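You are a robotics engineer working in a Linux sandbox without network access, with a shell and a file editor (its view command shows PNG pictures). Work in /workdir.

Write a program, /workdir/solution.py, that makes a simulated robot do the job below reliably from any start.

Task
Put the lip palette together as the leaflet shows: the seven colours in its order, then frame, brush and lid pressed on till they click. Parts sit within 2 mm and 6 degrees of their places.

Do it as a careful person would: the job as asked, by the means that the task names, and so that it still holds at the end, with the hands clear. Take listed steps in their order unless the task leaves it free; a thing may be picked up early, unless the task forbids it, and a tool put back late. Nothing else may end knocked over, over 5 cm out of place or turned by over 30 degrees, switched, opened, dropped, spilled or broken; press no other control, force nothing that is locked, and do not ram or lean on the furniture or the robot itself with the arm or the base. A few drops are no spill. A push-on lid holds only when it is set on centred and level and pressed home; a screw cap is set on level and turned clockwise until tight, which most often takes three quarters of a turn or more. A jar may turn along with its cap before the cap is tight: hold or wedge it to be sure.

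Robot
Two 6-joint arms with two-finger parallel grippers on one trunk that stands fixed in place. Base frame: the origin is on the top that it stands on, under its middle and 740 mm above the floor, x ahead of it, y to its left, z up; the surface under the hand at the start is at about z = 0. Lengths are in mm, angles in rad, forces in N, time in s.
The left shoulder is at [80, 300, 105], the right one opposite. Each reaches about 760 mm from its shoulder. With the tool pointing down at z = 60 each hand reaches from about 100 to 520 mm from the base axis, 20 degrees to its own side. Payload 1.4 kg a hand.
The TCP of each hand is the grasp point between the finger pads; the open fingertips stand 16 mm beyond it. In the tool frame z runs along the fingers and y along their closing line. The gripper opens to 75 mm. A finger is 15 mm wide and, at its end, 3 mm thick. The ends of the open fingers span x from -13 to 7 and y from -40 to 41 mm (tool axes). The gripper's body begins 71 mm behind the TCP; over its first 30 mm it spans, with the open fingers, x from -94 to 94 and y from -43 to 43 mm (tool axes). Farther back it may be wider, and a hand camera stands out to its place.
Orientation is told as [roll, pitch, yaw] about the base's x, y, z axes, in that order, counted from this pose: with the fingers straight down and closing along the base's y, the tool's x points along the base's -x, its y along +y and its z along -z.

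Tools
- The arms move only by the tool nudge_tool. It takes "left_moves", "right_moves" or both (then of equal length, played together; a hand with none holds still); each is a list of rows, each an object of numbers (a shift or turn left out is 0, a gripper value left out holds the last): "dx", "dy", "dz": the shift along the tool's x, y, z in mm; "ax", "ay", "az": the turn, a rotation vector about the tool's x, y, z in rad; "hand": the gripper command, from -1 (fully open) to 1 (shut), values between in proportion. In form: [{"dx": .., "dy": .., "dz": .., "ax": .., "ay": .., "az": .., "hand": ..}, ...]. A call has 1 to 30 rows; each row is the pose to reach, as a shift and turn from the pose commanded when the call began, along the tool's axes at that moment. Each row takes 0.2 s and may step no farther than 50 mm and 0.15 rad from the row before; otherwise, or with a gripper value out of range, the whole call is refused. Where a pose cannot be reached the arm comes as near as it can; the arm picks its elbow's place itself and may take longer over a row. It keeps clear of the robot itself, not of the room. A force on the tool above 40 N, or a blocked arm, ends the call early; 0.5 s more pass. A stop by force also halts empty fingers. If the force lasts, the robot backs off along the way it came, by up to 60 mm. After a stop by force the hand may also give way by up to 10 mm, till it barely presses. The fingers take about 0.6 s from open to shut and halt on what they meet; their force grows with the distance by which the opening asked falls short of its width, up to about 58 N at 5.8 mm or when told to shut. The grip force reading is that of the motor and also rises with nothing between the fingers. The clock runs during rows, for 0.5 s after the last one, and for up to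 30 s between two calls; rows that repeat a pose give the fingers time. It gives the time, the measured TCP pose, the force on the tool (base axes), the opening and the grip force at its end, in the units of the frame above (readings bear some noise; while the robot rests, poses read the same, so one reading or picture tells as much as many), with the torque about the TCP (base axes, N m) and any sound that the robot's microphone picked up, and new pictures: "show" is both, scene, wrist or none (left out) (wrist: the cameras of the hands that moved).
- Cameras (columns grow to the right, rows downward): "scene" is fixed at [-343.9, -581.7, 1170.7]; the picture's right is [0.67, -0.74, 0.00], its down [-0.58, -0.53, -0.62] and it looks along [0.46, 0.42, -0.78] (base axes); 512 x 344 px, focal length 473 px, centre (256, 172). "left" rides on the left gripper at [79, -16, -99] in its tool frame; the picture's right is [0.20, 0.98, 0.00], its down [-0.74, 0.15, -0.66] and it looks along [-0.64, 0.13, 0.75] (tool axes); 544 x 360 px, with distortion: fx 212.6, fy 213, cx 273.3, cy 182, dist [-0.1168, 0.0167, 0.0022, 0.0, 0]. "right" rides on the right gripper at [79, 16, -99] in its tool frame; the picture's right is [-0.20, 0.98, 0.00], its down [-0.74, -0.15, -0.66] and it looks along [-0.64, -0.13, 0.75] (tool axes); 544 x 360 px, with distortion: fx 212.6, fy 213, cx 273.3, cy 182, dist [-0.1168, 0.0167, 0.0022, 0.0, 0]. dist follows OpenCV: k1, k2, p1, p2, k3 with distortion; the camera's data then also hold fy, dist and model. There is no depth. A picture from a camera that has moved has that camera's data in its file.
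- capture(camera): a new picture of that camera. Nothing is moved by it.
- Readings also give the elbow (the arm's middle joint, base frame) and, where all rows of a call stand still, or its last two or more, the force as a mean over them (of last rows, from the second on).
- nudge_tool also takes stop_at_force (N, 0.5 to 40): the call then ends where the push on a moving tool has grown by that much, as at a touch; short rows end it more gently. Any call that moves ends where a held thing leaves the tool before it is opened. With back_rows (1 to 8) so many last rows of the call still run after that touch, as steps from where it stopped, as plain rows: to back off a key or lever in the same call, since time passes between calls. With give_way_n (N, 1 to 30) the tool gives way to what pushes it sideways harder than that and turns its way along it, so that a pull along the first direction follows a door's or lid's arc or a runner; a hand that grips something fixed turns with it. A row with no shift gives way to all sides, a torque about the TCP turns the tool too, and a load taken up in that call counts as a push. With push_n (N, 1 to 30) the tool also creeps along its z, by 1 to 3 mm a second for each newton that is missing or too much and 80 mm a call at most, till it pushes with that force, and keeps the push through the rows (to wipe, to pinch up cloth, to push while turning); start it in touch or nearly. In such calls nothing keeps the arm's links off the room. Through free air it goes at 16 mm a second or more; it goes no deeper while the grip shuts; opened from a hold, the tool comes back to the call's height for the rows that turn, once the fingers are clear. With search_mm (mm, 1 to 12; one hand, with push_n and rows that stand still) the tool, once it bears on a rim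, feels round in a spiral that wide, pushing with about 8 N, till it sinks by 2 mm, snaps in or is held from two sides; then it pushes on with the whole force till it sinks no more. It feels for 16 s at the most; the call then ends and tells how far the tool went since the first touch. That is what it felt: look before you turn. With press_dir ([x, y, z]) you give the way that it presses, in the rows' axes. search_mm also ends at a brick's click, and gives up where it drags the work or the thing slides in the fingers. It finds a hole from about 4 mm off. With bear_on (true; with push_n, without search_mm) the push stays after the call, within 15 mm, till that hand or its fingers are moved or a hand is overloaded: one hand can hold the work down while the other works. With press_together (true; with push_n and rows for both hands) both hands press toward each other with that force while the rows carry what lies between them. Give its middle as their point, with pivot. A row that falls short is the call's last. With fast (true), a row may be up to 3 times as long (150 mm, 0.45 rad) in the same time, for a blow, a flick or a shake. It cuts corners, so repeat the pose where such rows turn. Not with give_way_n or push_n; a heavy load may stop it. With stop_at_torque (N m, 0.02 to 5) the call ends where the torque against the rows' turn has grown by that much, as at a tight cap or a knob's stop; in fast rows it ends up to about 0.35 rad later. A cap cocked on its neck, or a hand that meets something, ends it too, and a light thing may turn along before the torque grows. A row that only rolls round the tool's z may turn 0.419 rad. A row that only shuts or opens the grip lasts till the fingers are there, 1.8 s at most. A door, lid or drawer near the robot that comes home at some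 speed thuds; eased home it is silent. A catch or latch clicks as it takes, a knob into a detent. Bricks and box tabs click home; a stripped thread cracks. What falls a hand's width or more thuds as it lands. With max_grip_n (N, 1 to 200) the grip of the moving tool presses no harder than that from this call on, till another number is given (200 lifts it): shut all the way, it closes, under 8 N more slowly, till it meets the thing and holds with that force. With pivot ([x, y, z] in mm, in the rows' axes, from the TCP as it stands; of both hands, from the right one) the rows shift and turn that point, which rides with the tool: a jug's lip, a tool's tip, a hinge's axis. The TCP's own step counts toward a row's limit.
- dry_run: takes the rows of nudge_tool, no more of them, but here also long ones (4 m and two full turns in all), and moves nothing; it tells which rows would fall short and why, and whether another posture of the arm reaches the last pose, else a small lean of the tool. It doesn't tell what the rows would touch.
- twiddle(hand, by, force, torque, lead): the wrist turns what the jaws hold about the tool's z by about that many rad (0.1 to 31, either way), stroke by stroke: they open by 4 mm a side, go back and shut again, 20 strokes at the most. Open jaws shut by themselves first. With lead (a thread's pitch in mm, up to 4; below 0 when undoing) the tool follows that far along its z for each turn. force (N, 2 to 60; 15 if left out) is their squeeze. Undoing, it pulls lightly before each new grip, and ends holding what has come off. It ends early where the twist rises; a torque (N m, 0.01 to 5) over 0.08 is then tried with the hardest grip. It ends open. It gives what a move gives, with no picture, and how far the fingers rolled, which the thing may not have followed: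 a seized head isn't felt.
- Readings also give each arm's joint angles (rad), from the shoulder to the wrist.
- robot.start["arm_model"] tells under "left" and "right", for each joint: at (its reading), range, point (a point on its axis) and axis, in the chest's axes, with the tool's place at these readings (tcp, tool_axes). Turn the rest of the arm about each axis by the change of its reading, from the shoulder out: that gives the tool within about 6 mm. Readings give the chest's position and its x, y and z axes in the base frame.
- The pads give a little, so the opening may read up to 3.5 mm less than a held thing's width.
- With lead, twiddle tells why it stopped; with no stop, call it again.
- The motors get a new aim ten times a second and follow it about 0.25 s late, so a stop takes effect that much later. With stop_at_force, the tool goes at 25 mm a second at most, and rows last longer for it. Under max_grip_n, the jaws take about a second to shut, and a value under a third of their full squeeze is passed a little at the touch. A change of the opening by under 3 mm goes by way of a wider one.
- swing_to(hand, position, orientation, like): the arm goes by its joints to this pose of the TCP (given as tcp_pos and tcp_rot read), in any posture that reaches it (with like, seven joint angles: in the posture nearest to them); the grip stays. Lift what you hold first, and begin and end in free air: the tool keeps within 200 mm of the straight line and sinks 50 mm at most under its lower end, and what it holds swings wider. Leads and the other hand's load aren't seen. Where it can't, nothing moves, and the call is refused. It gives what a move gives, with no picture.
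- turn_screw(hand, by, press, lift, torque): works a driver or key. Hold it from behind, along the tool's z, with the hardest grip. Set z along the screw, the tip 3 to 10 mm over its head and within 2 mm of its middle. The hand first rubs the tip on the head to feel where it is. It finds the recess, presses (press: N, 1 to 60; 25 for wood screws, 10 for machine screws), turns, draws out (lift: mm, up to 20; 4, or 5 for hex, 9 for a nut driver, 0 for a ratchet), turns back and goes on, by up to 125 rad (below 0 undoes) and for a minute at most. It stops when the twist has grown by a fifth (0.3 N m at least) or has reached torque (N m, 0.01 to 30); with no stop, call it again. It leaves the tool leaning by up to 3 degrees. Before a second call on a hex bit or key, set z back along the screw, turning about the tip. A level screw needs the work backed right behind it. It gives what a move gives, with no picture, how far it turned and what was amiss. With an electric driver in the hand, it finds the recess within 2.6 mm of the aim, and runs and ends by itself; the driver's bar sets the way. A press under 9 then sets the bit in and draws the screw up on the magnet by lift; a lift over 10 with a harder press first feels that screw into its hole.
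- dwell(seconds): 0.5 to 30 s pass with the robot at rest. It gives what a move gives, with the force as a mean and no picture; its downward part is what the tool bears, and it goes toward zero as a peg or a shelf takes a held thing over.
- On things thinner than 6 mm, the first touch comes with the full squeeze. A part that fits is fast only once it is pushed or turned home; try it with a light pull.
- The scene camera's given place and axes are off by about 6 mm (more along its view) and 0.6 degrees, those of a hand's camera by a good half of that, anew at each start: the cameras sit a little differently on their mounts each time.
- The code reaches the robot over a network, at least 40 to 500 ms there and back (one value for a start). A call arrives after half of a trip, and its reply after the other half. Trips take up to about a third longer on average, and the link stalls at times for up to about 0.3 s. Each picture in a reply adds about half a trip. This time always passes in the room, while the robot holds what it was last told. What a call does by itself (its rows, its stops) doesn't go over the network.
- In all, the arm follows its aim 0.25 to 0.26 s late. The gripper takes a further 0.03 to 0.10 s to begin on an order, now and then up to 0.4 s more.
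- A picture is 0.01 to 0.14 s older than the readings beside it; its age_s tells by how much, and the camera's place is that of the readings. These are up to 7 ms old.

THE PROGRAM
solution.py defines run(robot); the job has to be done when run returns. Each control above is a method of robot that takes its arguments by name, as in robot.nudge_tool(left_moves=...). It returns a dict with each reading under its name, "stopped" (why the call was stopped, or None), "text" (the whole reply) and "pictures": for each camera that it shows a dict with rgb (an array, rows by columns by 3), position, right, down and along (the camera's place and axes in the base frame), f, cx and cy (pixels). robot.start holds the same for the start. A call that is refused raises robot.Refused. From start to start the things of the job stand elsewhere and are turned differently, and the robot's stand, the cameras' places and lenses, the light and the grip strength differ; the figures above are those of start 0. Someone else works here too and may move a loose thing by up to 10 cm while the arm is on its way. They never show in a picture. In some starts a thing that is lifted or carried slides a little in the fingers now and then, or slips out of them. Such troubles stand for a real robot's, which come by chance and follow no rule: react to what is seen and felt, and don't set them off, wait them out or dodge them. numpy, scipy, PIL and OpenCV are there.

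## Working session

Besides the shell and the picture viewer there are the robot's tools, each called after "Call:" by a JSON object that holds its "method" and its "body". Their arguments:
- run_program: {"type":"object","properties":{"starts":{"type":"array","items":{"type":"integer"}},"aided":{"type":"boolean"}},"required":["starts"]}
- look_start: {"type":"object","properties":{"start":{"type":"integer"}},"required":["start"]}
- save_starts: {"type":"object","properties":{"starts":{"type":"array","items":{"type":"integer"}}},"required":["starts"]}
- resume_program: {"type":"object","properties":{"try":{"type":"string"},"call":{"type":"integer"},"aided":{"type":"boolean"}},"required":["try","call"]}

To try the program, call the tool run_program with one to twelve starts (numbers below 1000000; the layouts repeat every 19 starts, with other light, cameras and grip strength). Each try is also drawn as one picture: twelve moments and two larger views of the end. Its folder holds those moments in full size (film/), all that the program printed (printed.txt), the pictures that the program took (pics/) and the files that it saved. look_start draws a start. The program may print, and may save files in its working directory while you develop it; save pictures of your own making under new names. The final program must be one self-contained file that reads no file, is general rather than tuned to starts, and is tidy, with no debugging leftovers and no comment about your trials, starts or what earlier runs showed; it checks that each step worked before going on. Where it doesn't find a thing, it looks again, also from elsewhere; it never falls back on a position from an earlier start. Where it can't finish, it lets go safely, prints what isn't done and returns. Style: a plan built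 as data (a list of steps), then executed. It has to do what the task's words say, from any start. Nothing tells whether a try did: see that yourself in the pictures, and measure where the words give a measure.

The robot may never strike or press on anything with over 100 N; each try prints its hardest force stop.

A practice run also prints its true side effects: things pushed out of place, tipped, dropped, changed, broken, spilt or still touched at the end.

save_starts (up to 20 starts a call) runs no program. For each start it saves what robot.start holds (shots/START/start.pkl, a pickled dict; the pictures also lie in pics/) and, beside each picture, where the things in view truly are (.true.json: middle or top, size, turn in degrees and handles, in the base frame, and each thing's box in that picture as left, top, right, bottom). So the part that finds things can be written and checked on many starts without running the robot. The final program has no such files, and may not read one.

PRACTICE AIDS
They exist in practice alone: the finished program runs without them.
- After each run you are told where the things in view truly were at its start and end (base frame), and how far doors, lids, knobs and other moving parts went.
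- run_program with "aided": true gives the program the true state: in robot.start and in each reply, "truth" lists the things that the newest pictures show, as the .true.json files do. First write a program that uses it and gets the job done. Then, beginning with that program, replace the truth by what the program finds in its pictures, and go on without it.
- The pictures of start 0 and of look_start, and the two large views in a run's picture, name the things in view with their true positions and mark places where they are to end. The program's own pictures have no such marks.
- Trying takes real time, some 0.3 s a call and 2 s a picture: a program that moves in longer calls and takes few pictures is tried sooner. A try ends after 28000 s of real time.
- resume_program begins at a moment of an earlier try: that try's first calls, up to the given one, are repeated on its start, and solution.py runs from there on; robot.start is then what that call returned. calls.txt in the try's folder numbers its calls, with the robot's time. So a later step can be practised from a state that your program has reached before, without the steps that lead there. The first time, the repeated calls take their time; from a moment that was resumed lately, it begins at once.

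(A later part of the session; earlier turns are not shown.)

```bash
cd /workdir && python3 sm.py 037 | cut -c1-330; grep -B4 -A22 "held thing left" runs/037_start114/out.txt | head -50 | cut -c1-200
```

```text
037_start105 [0] [1] 
  [2@19] lean0.12 ADOPT-beige@21 
    22 >> lay: the beige has been moved
    0.2 0.2 [3] lean0.12 -0.6 -0.6 [4] 0.8 0.8 [5] 1.0 0.7 [6] -0.0 -0.0 [7] -0.9 -0.9 [8] -0.6 -0.6 
  [9@113] [10] snap@131/3 [11] snap@149/-0 [12] snap@166/9 [13] 
    171 >> The palette is put together.
    end t1158
037_start108 [0] [1] 
  [2@19] -0.5 -0.5 [3] lean0.12 relay@41 -1.0 -1.0 [4] -1.2 -1.2 [5] ADOPT-pink@71 
    72 >> lay: the pink has been moved
    -0.8 -0.8 [6] -0.3 -0.3 [7] -1.3 -1.3 [8] -0.6 -0.6 
  [9@118] [10] lean0.24 snap@132/1 [11] snap@149/2 [12] snap@166/15 [13] 
    171 >> The palette is put together.
    end t1235
037_start111 [0] [1] 
  [2@19] lean0.48 relay@72 -0.5 -0.5 [3] -0.3 -0.3 [4] slid@105(0.6,0.7,0.) -0.8 -0.8 [5] -0.2 -0.2 [6] -0.5 -0.5 [7] -1.1 -1.1 [8] lean0.24 -0.0 -0.0 
  [9@160] [10] slid@169(0.3,0.2,-0.2) relay@169 snap@186/1 [11] relay@197 lean0.12 snap@217/2 [12] lean0.24 slid@225(-0.5,0.9,0.2) snap@232/8 [13] 
    237 >> The palette is put together.
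    end t1369
037_start112 [0] [1] 
  [2@19] -0.8 -0.8 [3] -0.4 -0.4 [4] slid@56(-0.2,-4.,0.) 
    56 >> lay: the orange sits badly in the fingers
    relay@58 -0.1 -0.1 [5] -0.3 -0.3 [6] slid@95(-0.8,-0.8,0.) -1.0 -1.0 [7] -0.1 -0.1 [8] lean0.12 -0.2 -0.2 
  [9@125] [10] slid@132(-0.3,0.1,-0.1) snap@138/1 [11] lean0.12 snap@157/5 [12] slid@170(0.,1.2,-0.4) snap@175/14 [13] 
    179 >> The palette is put together.
    end t1268
037_start113 [0] [1] 
  [2@19] 0.0 0.0 [3] ADOPT-gold@34 
    36 >> lay: the gold has been moved
    lean0.12 -0.9 -0.9 [4] 0.0 0.0 [5] -0.7 -0.7 [6] -0.6 -0.6 [7] lean0.12 0.9 0.4 [8] -0.8 -0.8 
  [9@114] [10] slid@122(0.3,0.4,-0.) snap@128/5 [11] snap@146/2 [12] snap@163/10 [13] 
    168 >> The palette is put together.
    end t1291
037_start114 [0] [1] 
  [2@19] 0.0 0.0 [3] -0.4 -0.4 [4] 0.7 0.7 [5] -0.8 -0.8 [6] -0.9 -0.9 [7] lean0.12 3.4 2.5 2.9 2.4 -0.5 -0.5 [8] lean0.12 4.0 3.5 -0.1 -0.1 
  [9@115] [10] snap@132/4 [11] snap@150/1 [12] STOP@160 
    160 >> press_on: the right arm did not get there: stopped in row 11 (right hand): the held thing left the tool; the commanded pose is now the me
    ADOPT-lid@165 relay@172 snap@188/9 [13] 
    193 >> The palette is put together.
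    end t1285
037_start115 [0] [1] 
  [2@19] -0.8 -0.8 [3] 0.3 0.3 [4] -0.1 -0.1 [5] lean0.12 0.4 0.4 [6] lean0.12 -0.7 -0.7 [7] lean0.24 -0.6 -0.6 [8] lean0.12 relay@107 lean0.12 ADOPT-brown@118 
    119 >> lay: the brown has been moved
    -1.2 -1.2 
  [9@130] [10] snap@147/4 [11] snap@163/2 [12] slid@172(-0.1,2.9,2.) slid@173(0.1,-1.1,-0.6) slid@174(0.,-1.2,-0.4) snap@179/11 [13] 
    184 >> The palette is put together.
    end t1311
037_start116 [0] [1] 
  [2@21] 0.2 0.2 [3] -0.4 -0.4 [4] -0.3 -0.3 [5] -0.2 -0.2 [6] -1.7 -1.8 [7] slid@82(1.,1.,0.1) -1.7 -2.2 [8] lean0.12 -0.7 -0.7 
  [9@98] [10] snap@113/2 [11] lean0.12 snap@131/1 [12] lean0.12 slid@140(0.2,-3.,-2.) snap@147/7 [13] 
    152 >> The palette is put together.
    end t1164
037_start117 [0] [1] 
  [2@19] lean0.12 -0.8 -0.8 [3] 0.5 0.5 [4] lean0.12 -0.5 -0.5 [5] -0.3 -0.3 [6] 0.5 0.5 [7] -0.3 -0.3 [8] -0.8 -0.8 
  [9@103] [10] snap@113/1 [11] lean0.36 snap@132/3 [12] lean0.12 slid@145(-0.2,-1.,0.3) snap@151/13 [13] 
    156 >> The palette is put together.
    end t1165
037_start118 [0] [1] 
  [2@23] -0.6 -0.6 [3] -0.6 -0.6 [4] -0.2 -0.2 [5] 0.4 0.4 [6] -0.7 -0.7 [7] slid@87(0.5,0.7,0.) 0.3 0.3 [8] lean0.48 -0.3 -0.3 
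  [9@108] [10] slid@116(-0.1,0.3,-0.2) snap@122/2 [11] lean0.12 snap@139/2 [12] snap@156/10 [13] 
    160 >> The palette is put together.
    end t1216
037_start119 [0] [1] 
  [2@21] lean0.12 -1.8 -1.6 [3] ADOPT-gold@36 
    37 >> lay: the gold has been moved
    -0.8 -0.8 [4] lean0.24 -0.8 -0.8 [5] -0.6 -0.6 [6] -1.2 -1.2 [7] lean0.12 slid@89(0.8,-1.,0.1) -1.2 -1.2 [8] slid@101(0.7,0.5,-0.1) -0.6 -0.6 
  [9@107] [10] snap@125/4 [11] snap@141/-1 [12] slid@152(-0.1,1.,0.4) slid@153(0.1,-1.,-0.3) snap@158/8 [13] 
    163 >> The palette is put together.
    end t1216
037_start37 [0] [1] 
  [2@19] 0.0 0.0 [3] 0.3 0.3 [4] 0.2 0.2 [5] -0.5 -0.5 [6] -0.6 -0.6 [7] lean0.12 -0.5 -0.5 [8] 0.4 0.4 
  [9@109] [10] slid@117(0.4,0.1,-0.2) snap@123/6 [11] snap@141/3 [12] snap@159/12 [13] 
    164 >> The palette is put together.
    end t1196
156 r nu [ 361.4 -348.    24.4] Fz1 w75  | T [ 364 -327    5] -96 t0 d [-0.3  0.9 -0.2] 0.3
157 r nu [ 361.9 -348.    24.4] Fz1 w58  | T [ 365 -327    5] -96 t0 d [-0.9  0.9 -0.2] 0.2
158 r nuP [ 360.2 -348.2   48.8] Fz-0 w58  lid:0.79/74 | T [ 363 -327   29] -96 t0 d [-0.6  0.8  0. ] 0.3
   ALLOWS right [148.3 -91.   54.9] lean 0.00 (0,) True
160 r nu [ 331.5 -236.5   53.9] Fz-0 w12 STOP stopped in row 11 (right hand): the held thing left the tool; the commanded pose is now the measured one | T [ 353 -278    5] -95 t1 d [-21.8  63.5  29. ]
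>> press_on: the right arm did not get there: stopped in row 11 (right hand): the held thing left the tool; the commanded pose is now the measured one
161 r nu [ 331.5 -236.7   54. ] Fz-0 w0  | T [ 353 -278    5] -95 t1
162 r nu [ 331.6 -236.8   54. ] Fz-1 w14  | T [ 353 -278    5] -95 t1
163 r nu [ 332.  -236.6   86.5] Fz-0 w14  | T [ 353 -278    5] -95 t1
164 r nu [ 331.9 -236.4   86.5] Fz-0 w14  | T [ 353 -278    5] -95 t1
165 r sw [ 331.3 -236.5   87.2] Fz0 w14  | T [ 353 -278    5] -95 t1
   ADOPT lid v 166 q0.82 n85 m44 None -> [ 352.6 -277.1    6.3] 85.0 [353.0, -278.0, 16.0] -95.0
166 r nuP [ 306.5 -222.4  119.9] Fz-1 w14  cas:0.67/123 | T [ 353 -278    5] -95 t1 d [-0.4  0.9  1.3] 0.4
   PICK lid right lean 0.00 o 73.0 at [-21.2   0.   19.5]
167 r nu [ 350.1 -300.7   69.3] Fz1 w75  | T [ 353 -278    5] -95 t1 d [-0.4  0.9  1.3] 0.4
168 r nuP [ 349.6 -299.5   70.7] Fz-0 w75  lid:0.73/85 | T [ 353 -278    5] -95 t1 d [-0.7  1.4  1.6] 0.1
169 r nuP [ 349.8 -299.    43.4] Fz-0 w75  lid:0.72/84 | T [ 353 -278    5] -95 t1 d [-0.7  1.5  1.8] 0.1
170 r nu [ 350.  -298.1   25.3] Fz0 w75  | T [ 353 -278    5] -95 t1 d [-0.7  1.5  1.8] 0.1
171 r nu [ 350.3 -298.1   25.2] Fz1 w58  | T [ 353 -278    5] -94 t1 d [-0.8  1.5  1.8] -0.8
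172 r nuP [ 348.9 -297.7   50. ] Fz0 w58  lid:0.78/73 | T [ 351 -277   30] -95 t1 d [-0.4  0.9  1.5] 0.1
   SETDOWN [420. -80.   0.]
173 r nuP [ 419.6 -101.5   41.4] Fz1 w58  cas:0.60/108 lid:0.84/73 | T [420 -81  22] -90 t0 d [-1.1  1.5 -1.1] 0.1
174 r nu [ 419.1 -102.1   17.4] Fz-0 w58  | T [420 -83   0] -90 t0 d [-0.7  2.  -0. ] -0.0
175 r nu [ 418.8 -102.2   16.8] Fz0 w71  | T [420 -83   0] -90 t0 d [-0.7  2.  -0. ] -0.0
176 r nuP [ 417.  -101.7   43.6] Fz-1 w71  cas:0.63/113 lid:0.85/84 | T [420 -83   0] -90 t0 d [-1.1  2.  -0.3] 0.1
   PICK lid right lean 0.00 o 73.0 at [-21.2   0.   19.5]
177 r nuP [ 418.4 -102.6   63. ] Fz-0 w75  cas:0.65/149 lid:0.86/85 | T [420 -83   0] -90 t0 d [-1.1  1.9 -0.3] 0.1
178 r nuP [ 418.7 -102.7   38.5] Fz0 w75  cas:0.62/106 lid:0.86/85 | T [420 -83   0] -90 t0 d [-1.1  2.  -0.5] 0.1
```

```bash
cd /workdir && awk '/step 11/,/step 12/' runs/037_start112/out.txt | tail -18 | cut -c1-170;  awk '/step 7/,/step 9/' runs/037_start114/out.txt | cut -c1-200
```

```text
144 l nuP [454.5  36.3  42.1] Fz-1 w23  bru:0.73/60 | T [453  32  19] -90 t11 d [ 1.3 -0.4 -0.7] 0.4
145 l nu [453.3  31.8  30.5] Fz0 w23  | T [453  32  19] -90 t11 d [ 1.3 -0.4 -0.7] 0.4
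146 l nu [453.4  32.5  34.2] Fz-0 w7  | T [453  33  19] -90 t11 d [ 0.4 -1.4 -0.7] 0.6
147 l nuP [453.2  33.1  61.5] Fz-2 w7  bru:0.76/31 | T [452  33  47] -89 t11 d [ 1.3 -0.3 -1.4] -0.6
148 l nu [360.7 211.1  91.5] Fz1 w7  | T [359 211  78] 31 t10 inC [69.3 36.6] z[67.0, 88.0] dC [-1.5 -0.2 -2.5] 0.3
149 l nuP [304.3 275.7  65.9] Fz-0 w7  bru:0.72/31 cas:0.54/136 | T [303 277  52] 92 t10 inC [  1.4 -17.1] z[47.0, 57.0] dC [-0.5 -0.9 -2.1] 0.1
150 l nuP [302.9 275.4  50.1] Fz-1 w7  bru:0.70/31 cas:0.57/131 | T [302 277  36] 92 t10 inC [  1.4 -18.1] z[31.0, 41.0] dC [-0.6 -1.2 -2. ] 0.1
151 l nuP [304.1 276.1  49.9] Fz-1 w7  bru:0.65/31 | T [303 277  36] 92 t10 inC [  1.4 -17.1] z[31.0, 40.0] dC [-1.2 -0.8 -2.3] 0.2
152 l nu [303.9 275.1  43.4] Fz-1 w7  | T [303 277  29] 92 t10 inC [  1.4 -17.1] z[24.0, 34.0] dC [-0.2 -1.1 -1.9] -0.1
153 l nu [303.9 275.2  43.4] Fz-0 w22  | T [302 276  24] 92 t34 inC [  2.4 -18.1] z[18.0, 29.0] dC [-1.2 -0.   3.2] -0.1
154 l nu [303.8 275.2  53.8] Fz1 w22  | T [302 276  24] 92 t34 inC [  2.4 -18.1] z[18.0, 29.0] dC [-1.2 -0.1 13.6] 0.0
155 l nu [303.8 275.3  53.8] Fz1 w0  | T [302 276  24] 92 t34 inC [  2.4 -18.1] z[18.0, 29.0] dC [-1.4 -0.1 13.6] -0.0
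156 l nu [303.7 275.9  44.9] Fz-1 w0  | T [302 276  24] 92 t34 inC [  2.4 -18.1] z[18.0, 29.0] dC [-2.  -0.1  4.7] -0.1
157 l nu [304.1 277.   44.8] Fz5 w0  heard: snap | T [302 278  24] 92 t36 inC [  0.4 -18. ] z[18.0, 30.0]
158 l nu [303.4 276.7  45.2] Fz1 w0  | T [302 278  24] 92 t36 inC [  0.4 -18. ] z[18.0, 30.0]
159 l nu [303.4 276.7  45.2] Fz-0 w13  | T [302 278  24] 92 t36 inC [  0.4 -18. ] z[18.0, 30.0]
160 l nuP [303.4 276.2  72.9] Fz-0 w13  | T [302 278  24] 92 t36 inC [  0.4 -18. ] z[18.0, 30.0]
== step 12 ('press_on', 'lid') after call 160 t1166 
== step 7 ('lay', 5) after call 86 t785 
   PICK purple left lean 0.12 o 45.0 at [ 1.1 -0.  21.5]
87 l nuP [419.6 175.8  71.2] Fz-0 w75  pur:0.78/40 | T [427 168   5] 134 t0 d [-1.5  1.8 -0.1] -0.2
88 l nuP [422.8 172.   41.9] Fz-1 w45  pur:0.76/40 | T [427 168   5] 134 t0 d [-1.5  1.8 -0.1] -0.1
89 l nu [424.7 170.8  26.5] Fz-0 w45  | T [427 168   5] 134 t0 d [-1.5  1.8 -0.1] -0.1
90 l nu [424.8 171.1  26.5] Fz-0 w29  | T [427 168   5] 134 t0 d [-1.2  2.1 -0.1] 0.1
91 l nuP [422.6 173.7  51.5] Fz-1 w29  pur:0.81/49 | T [424 171  30] 135 t0 d [-0.9  1.2 -0. ] -0.5
92 l nuP [ 227.4 -101.3   50. ] Fz-0 w29  pur:0.68/45 cas:0.64/112 | T [ 229 -104   29] 104 t0 inC [53.4  7.3] z[29.0, 43.0] dC [-1.3 -0.3 -0.4] -0.0
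93 l nuP [ 227.6 -101.2   34.3] Fz-0 w29  pur:0.74/36 cas:0.64/107/m18 | T [ 229 -105   13] 104 t0 inC [54.3  7.1] z[13.0, 27.0] dC [-2.3 -0.1 -0.5] 0.1
94 l nu [ 227.7 -102.8   30. ] Fz2 w29  OVER3.4 | T [ 230 -108    9] 104 t1 inC [57.5  7.3] z[9.0, 23.0] dC [-2.6 -0.6 -0.6] 0.0
95 l nu [ 227.8 -102.6   29.1] Fz3 w29  OVER2.5 | T [ 230 -108    9] 104 t1 inC [57.5  7.3] z[9.0, 23.0] dC [-2.7 -0.4 -1.5] -0.1
96 l nuP [ 226.8 -102.    35. ] Fz-1 w29  pur:0.65/46 cas:0.63/114/m9 | T [ 228 -107   14] 104 t0 inC [56.   5.6] z[14.0, 28.0] dC [-0.3 -0.  -1. ] 0.1
97 l nu [ 227.7 -104.1   29.9] Fz3 w29  OVER2.9 | T [ 230 -107    9] 104 t1 inC [56.5  7.6] z[9.0, 23.0] dC [-0.3 -1.2 -1. ] 0.1
98 l nu [ 227.8 -103.8   29.3] Fz4 w29  OVER2.4 | T [ 230 -107    9] 104 t1 inC [56.5  7.6] z[9.0, 23.0] dC [-0.5 -1.  -1.6] -0.0
99 l nuP [ 226.3 -102.6   34.6] Fz0 w29  pur:0.68/45 cas:0.64/108 | T [ 228 -105   13] 104 t0 inC [54.1  6.1] z[13.0, 27.0] dC [-0.9 -0.8 -0.5] -0.0
100 l nu [ 226.4 -101.3   26.5] Fz2 w29  OVER-0.5 OVER-0.5 | T [ 228 -105    5] 104 t0 inC [54.1  6.1] z[5.0, 19.0]
101 l nu [ 225.5 -101.2   24.9] Fz0 w42  | T [ 228 -105    5] 104 t0 inC [54.1  6.1] z[5.0, 19.0]
102 l nuP [ 226.4 -101.3   52.8] Fz1 w42  cas:0.60/136/m11 | T [ 228 -105    5] 104 t0 inC [54.1  6.1] z[5.0, 19.0]
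== step 8 ('lay', 6) after call 102 t878 
   PICK brown left lean 0.12 o 45.0 at [-1.1  0.  21.5]
103 l nuP [333.6 187.1  71.2] Fz-0 w75  bro:0.82/40 | T [343 185   5] -1 t0 d [-1.2  1.5 -0.1] 0.3
104 l nuP [337.7 186.7  41.6] Fz-0 w46  bro:0.78/40 | T [343 185   5] -1 t0 d [-1.2  1.4 -0.2] 0.3
105 l nu [340.8 186.6  26.5] Fz0 w45  | T [343 185   5] -1 t0 d [-1.2  1.4 -0.2] 0.3
106 l nu [340.7 186.4  26.5] Fz-0 w29  | T [343 184   5] -1 t0 d [-1.2  2.4 -0.2] 0.2
107 l nuP [337.9 187.6  52.6] Fz-1 w29  bro:0.80/48 | T [339 186  31] -1 t0 d [-0.4  1.  -0.3] 0.4
108 l nuP [ 234.8 -127.    48.9] Fz-2 w29  bro:0.73/48 cas:0.64/103 | T [ 235 -130   28] -76 t0 inC [80.   6.8] z[28.0, 41.0] dC [-1.6  0.   0.1] -0.1
109 l nuP [ 235.  -128.5   35. ] Fz0 w29  bro:0.74/48 cas:0.68/96 | T [ 237 -132   13] -76 t0 inC [82.5  8.3] z[13.0, 27.0] dC [-2.  -0.3  0.1] 0.1
110 l nu [ 235.1 -129.4   30.6] Fz4 w29  OVER4.0 | T [ 238 -132    9] -76 t1 inC [82.7  9.3] z[9.0, 23.0] dC [-1.2 -1.5 -0. ] 0.0
111 l nu [ 235.3 -129.2   30.2] Fz4 w29  OVER3.5 | T [ 238 -132    9] -76 t1 inC [82.7  9.3] z[9.0, 23.0] dC [-1.3 -1.3 -0.5] -0.0
112 l nuP [ 234.7 -129.4   32.9] Fz0 w29  bro:0.73/40 cas:0.67/94 | T [ 237 -132   11] -76 t0 inC [82.5  8.3] z[11.0, 25.0] dC [-1.4 -0.5  0.4] 0.3
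113 l nu [ 233.1 -128.4   26.4] Fz0 w29  OVER-0.1 OVER-0.1 | T [ 235 -131    5] -76 t0 inC [81.   6.6] z[5.0, 19.0]
114 l nu [ 233.9 -128.3   27. ] Fz0 w43  | T [ 235 -131    5] -76 t0 inC [81.   6.6] z[5.0, 19.0]
115 l nuP [ 232.7 -128.4   56.2] Fz2 w43  cas:0.62/117/m9 | T [ 235 -131    5] -76 t0 inC [81.   6.6] z[5.0, 19.0]
== step 9 ('check_pans',) after call 115 t955 
```

```bash
cd /workdir && awk '/step 4/,/step 5/' runs/037_start112/out.txt | cut -c1-200 | head -16; awk '/step 12/,/step 13/' runs/037_start116/out.txt | cut -c1-220 | sed -n 6,16p;  awk '/step 12/,/step 13/' runs/037_start115/out.txt | cut -c1-220 | sed -n 6,16p
```

```text
== step 4 ('lay', 2) after call 48 t553 
   PICK orange left lean 0.00 o 45.0 at [ 0.8  0.  20.8]
49 l nu [442.  478.2  72.6] Fz-1 w75  | T [441 480   5] -145 t0 d [ 0.3 -1.7 -0. ] -0.5
50 l nuP [441.2 478.9  70.2] Fz-0 w75  ora:0.85/47 | T [441 480   5] -145 t0 d [ 0.7 -1.4 -0.1] -0.5
51 l nuP [441.8 479.   41.4] Fz-0 w46  ora:0.86/40 | T [441 480   5] -145 t0 d [ 0.7 -1.4 -0.1] -0.4
52 l nu [441.2 479.6  25.8] Fz-1 w45  | T [441 480   5] -145 t0 d [ 0.7 -1.4 -0.1] -0.4
53 l nu [442.3 478.8  27.2] Fz0 w29  | T [441 480   5] -145 t0 d [ 0.8 -1.5 -0.1] -0.5
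54 l nuP [442.4 478.4  53.6] Fz-0 w29  ora:0.72/47 | T [442 480  31] -145 t0 d [ 0.2 -1.7  0.6] -0.1
55 l nu [325.8 305.6  52.2] Fz-1 w26  | T [325 307  25] 92 t1 inC [-27.8   5. ] z[25.0, 39.0] dC [ 0.5 -0.1  5.3] 0.3
56 l nuP [325.7 306.   51. ] Fz0 w26  ora:0.57/44/m13 SLID[-0.2  0.1 -4.   0.2  0.  -0.1] | T [325 306  25] 91 t0 inC [-26.8   4.9] z[25.0, 38.0] dC [-1.1  0.   0.1] 0.9
>> lay: the orange sits badly in the fingers
57 l nu [326.  305.5  51.2] Fz-0 w26  | T [325 306  25] 91 t0 inC [-26.8   4.9] z[25.0, 38.0] dC [-0.5  0.3  0.3] 0.9
58 l nu [325.7 305.6  83.9] Fz-1 w26  | T [325 306  57] 91 t1 inC [-26.8   4.9] z[57.0, 71.0] dC [-0.6 -0.2  1. ] 0.9
   ALLOWS left [260.5 280.2  25.9] lean 0.01 (0,) True
   SETDOWN [260. 280.   0.]
60 l nu [259.2 280.1  48.2] Fz0 w26  | T [259 280  21] 180 t1 inC [ -3.2 -61.9] z[21.0, 36.0] dC [ 0.3 -0.4  1.2] 0.4
138 r nu [ 333.8 -306.3   25.1] Fz1 w58  | T [ 341 -328    5] -73 t0 d [-0.3 -0.4 -0.5] 0.4
139 r nuP [ 331.3 -304.6   50.1] Fz-1 w58  lid:0.79/81 | T [ 339 -326   29] -73 t0 d [-1.  -0.6  0.3] 0.1
140 r nuP [351.7 -30.2  60.6] Fz-1 w58  lid:0.76/81/m15 SLID[ 0.2  0.1 -3.  -0.  -2.   0. ] cas:0.67/129 | T [376 -31  33] 1 t3 inC [ -0.2 -69. ] z[33.0, 59.0] dC [-0.7  0.   3.3] -0.2
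141 r nuP [350.2 -30.3  54.1] Fz-0 w58  lid:0.81/81 cas:0.68/130 | T [374 -29  31] 1 t1 inC [ -2.2 -67. ] z[31.0, 50.0] dC [ 0.4 -1.   0.1] -0.1
142 r nuP [349.4  37.   55.8] Fz1 w58  lid:0.72/82 | T [374  38  34] 1 t0 inC [-1.  0.] z[34.0, 51.0] dC [ 0.6 -0.2 -0.9] -0.0
143 r nu [349.9  37.   38. ] Fz2 w58  | T [374  38  16] 1 t0 inC [-1.  1.] z[16.0, 34.0] dC [ 1.3 -1.  -0.4] 0.1
144 r nu [349.2  37.1  37.7] Fz2 w58  | T [374  38  16] 1 t0 inC [-1.  1.] z[16.0, 34.0] dC [ 0.7 -0.9 -0.7] 0.2
145 r nu [349.7  36.3  38. ] Fz4 w58  | T [374  37  15] 1 t1 inC [-1.  0.] z[15.0, 35.0] dC [ 1.4 -0.6  0.7] -0.0
146 r nu [350.3  35.7  37. ] Fz9 w58  | T [374  37  15] 1 t1 inC [-1.  0.] z[15.0, 35.0] dC [ 2.  -1.2 -0.1] -0.0
147 r nu [349.6  36.6  35.9] Fz7 w58  heard: snap | T [375  37  15] 1 t1 inC [0. 0.] z[15.0, 33.0]
148 r nu [350.3  36.3  36.9] Fz1 w58  | T [375  37  15] 1 t0 inC [0. 0.] z[15.0, 32.0]
170 r nu [ 367.7 -334.4   23.2] Fz0 w58  | T [ 363 -313    5] -80 t0 d [ 1.2 -1.2 -0.4] 0.0
171 r nuP [ 366.3 -333.9   47.5] Fz-1 w58  lid:0.75/55 !lea:0.30/18 | T [ 362 -313   29] -80 t0 d [ 0.7 -0.6 -0.5] -0.1
172 r nuP [318.6 -30.1  58.4] Fz0 w58  lid:0.61/55 SLID[-0.1 -0.2  2.9  0.7  2.   0.2] cas:0.67/121 | T [325  -9  40] -104 t0 inC [ -0.5 -68.2] z[40.0, 57.0] dC [ 1.3 -0.   1.6] 0.0
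173 r nuP [317.8 -30.7  48. ] Fz-1 w58  lid:0.66/55 SLID[ 0.1  0.1 -1.1  0.1 -0.6 -0. ] cas:0.64/104 | T [325 -10  27] -104 t2 inC [  0.4 -67.9] z[27.0, 52.0] dC [0.8 0.2 4.4] -0.1
174 r nuP [383.8 -45.9  51.6] Fz-1 w58  lid:0.77/54 SLID[ 0.   0.1 -1.2  0.4 -0.4 -0. ] | T [390 -25  31] -104 t2 inC [-0.7 -1.2] z[31.0, 55.0] dC [0.5 0.7 2.8] 0.0
175 r nu [383.5 -45.7  35.8] Fz3 w58  | T [390 -26  15] -104 t2 inC [ 0.2 -1. ] z[15.0, 38.0] dC [-0.3  0.4  2.9] 0.1
176 r nu [383.7 -46.5  35.5] Fz4 w58  | T [390 -26  15] -104 t2 inC [ 0.2 -1. ] z[15.0, 39.0] dC [0.3 0.8 2.7] 0.0
177 r nu [383.4 -46.6  34.8] Fz8 w58  | T [390 -26  15] -104 t2 inC [ 0.2 -1. ] z[15.0, 38.0] dC [0.4 0.6 2.1] 0.0
178 r nu [383.1 -46.7  33.7] Fz7 w58  | T [390 -26  15] -104 t2 inC [ 0.2 -1. ] z[15.0, 36.0] dC [0.5 0.5 0.9] -0.0
179 r nu [383.5 -46.1  32.1] Fz11 w58  heard: snap | T [390 -25  15] -104 t2 inC [-0.7 -1.2] z[15.0, 34.0]
180 r nu [383.3 -45.6  33.5] Fz1 w58  | T [390 -25  15] -104 t1 inC [-1.  -0.2] z[15.0, 33.0]
```

```bash
cd /workdir && ls && cp -r src tmp/src_ctx9a && wc -l src/*.py && cat build.sh mk.sh
```

```text
ba.py
build.sh
core.py
crop.py
dbg.py
dev0.py
e1.py
e2.py
e3.py
e4.py
e5.py
e6.py
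e7.py
e8.py
e9.py
ed.py
gfit.py
lab.py
mk.sh
mont.py
pics
rp.py
rs.py
runs
shots
sm.py
so.sh
solution.py
sp.py
src
start0
survey_prog.py
t1.py
t2.py
t3.py
t4.py
t5.py
t6.py
t7.py
t8.py
t9.py
tmp
tq.py
trk0.py
u1.py
u10.py
u11.py
u12.py
u2.py
u3.py
u4.py
u5.py
u6.py
u7.py
u8.py
u9.py
v1.py
v2.py
v3.py
v4.py
v5.py
v6.py
v7.py
v8.py
vis0.py
w1.py
w10.py
w11.py
w12.py
w13.py
w14.py
w15.py
w16.py
w17.py
w2.py
w3.py
w4.py
w5.py
w6.py
w7.py
w8.py
w9.py
x0.py
x1.py
x2.py
  112 src/00_head.py
  225 src/10_shapes.py
  208 src/20_view.py
  101 src/25_search.py
   96 src/30_arm.py
  144 src/40_world.py
  159 src/50_plan.py
  228 src/55_eyes.py
  168 src/60_rig.py
  421 src/70_job.py
 1862 total
#!/bin/bash
cd /workdir; python3 - "$@" <<'P'
import glob,sys
s='\n\n'.join(open(f).read() for f in sorted(glob.glob('src/*.py')))
open('core.py','w').write(s)
if len(sys.argv)>1: s+='\n\n'+open(sys.argv[1]).read()
open('solution.py','w').write(s)
P
#!/bin/bash
# mk.sh ["('run',step)"] ["skip set"] -> debug build
cd /workdir; (cat dbg.py; echo "RESUME=${1:-None};SKIP=${2:-()};INJECT=${INJECT:-0}") > tmp/e.py; ./build.sh tmp/e.py
```

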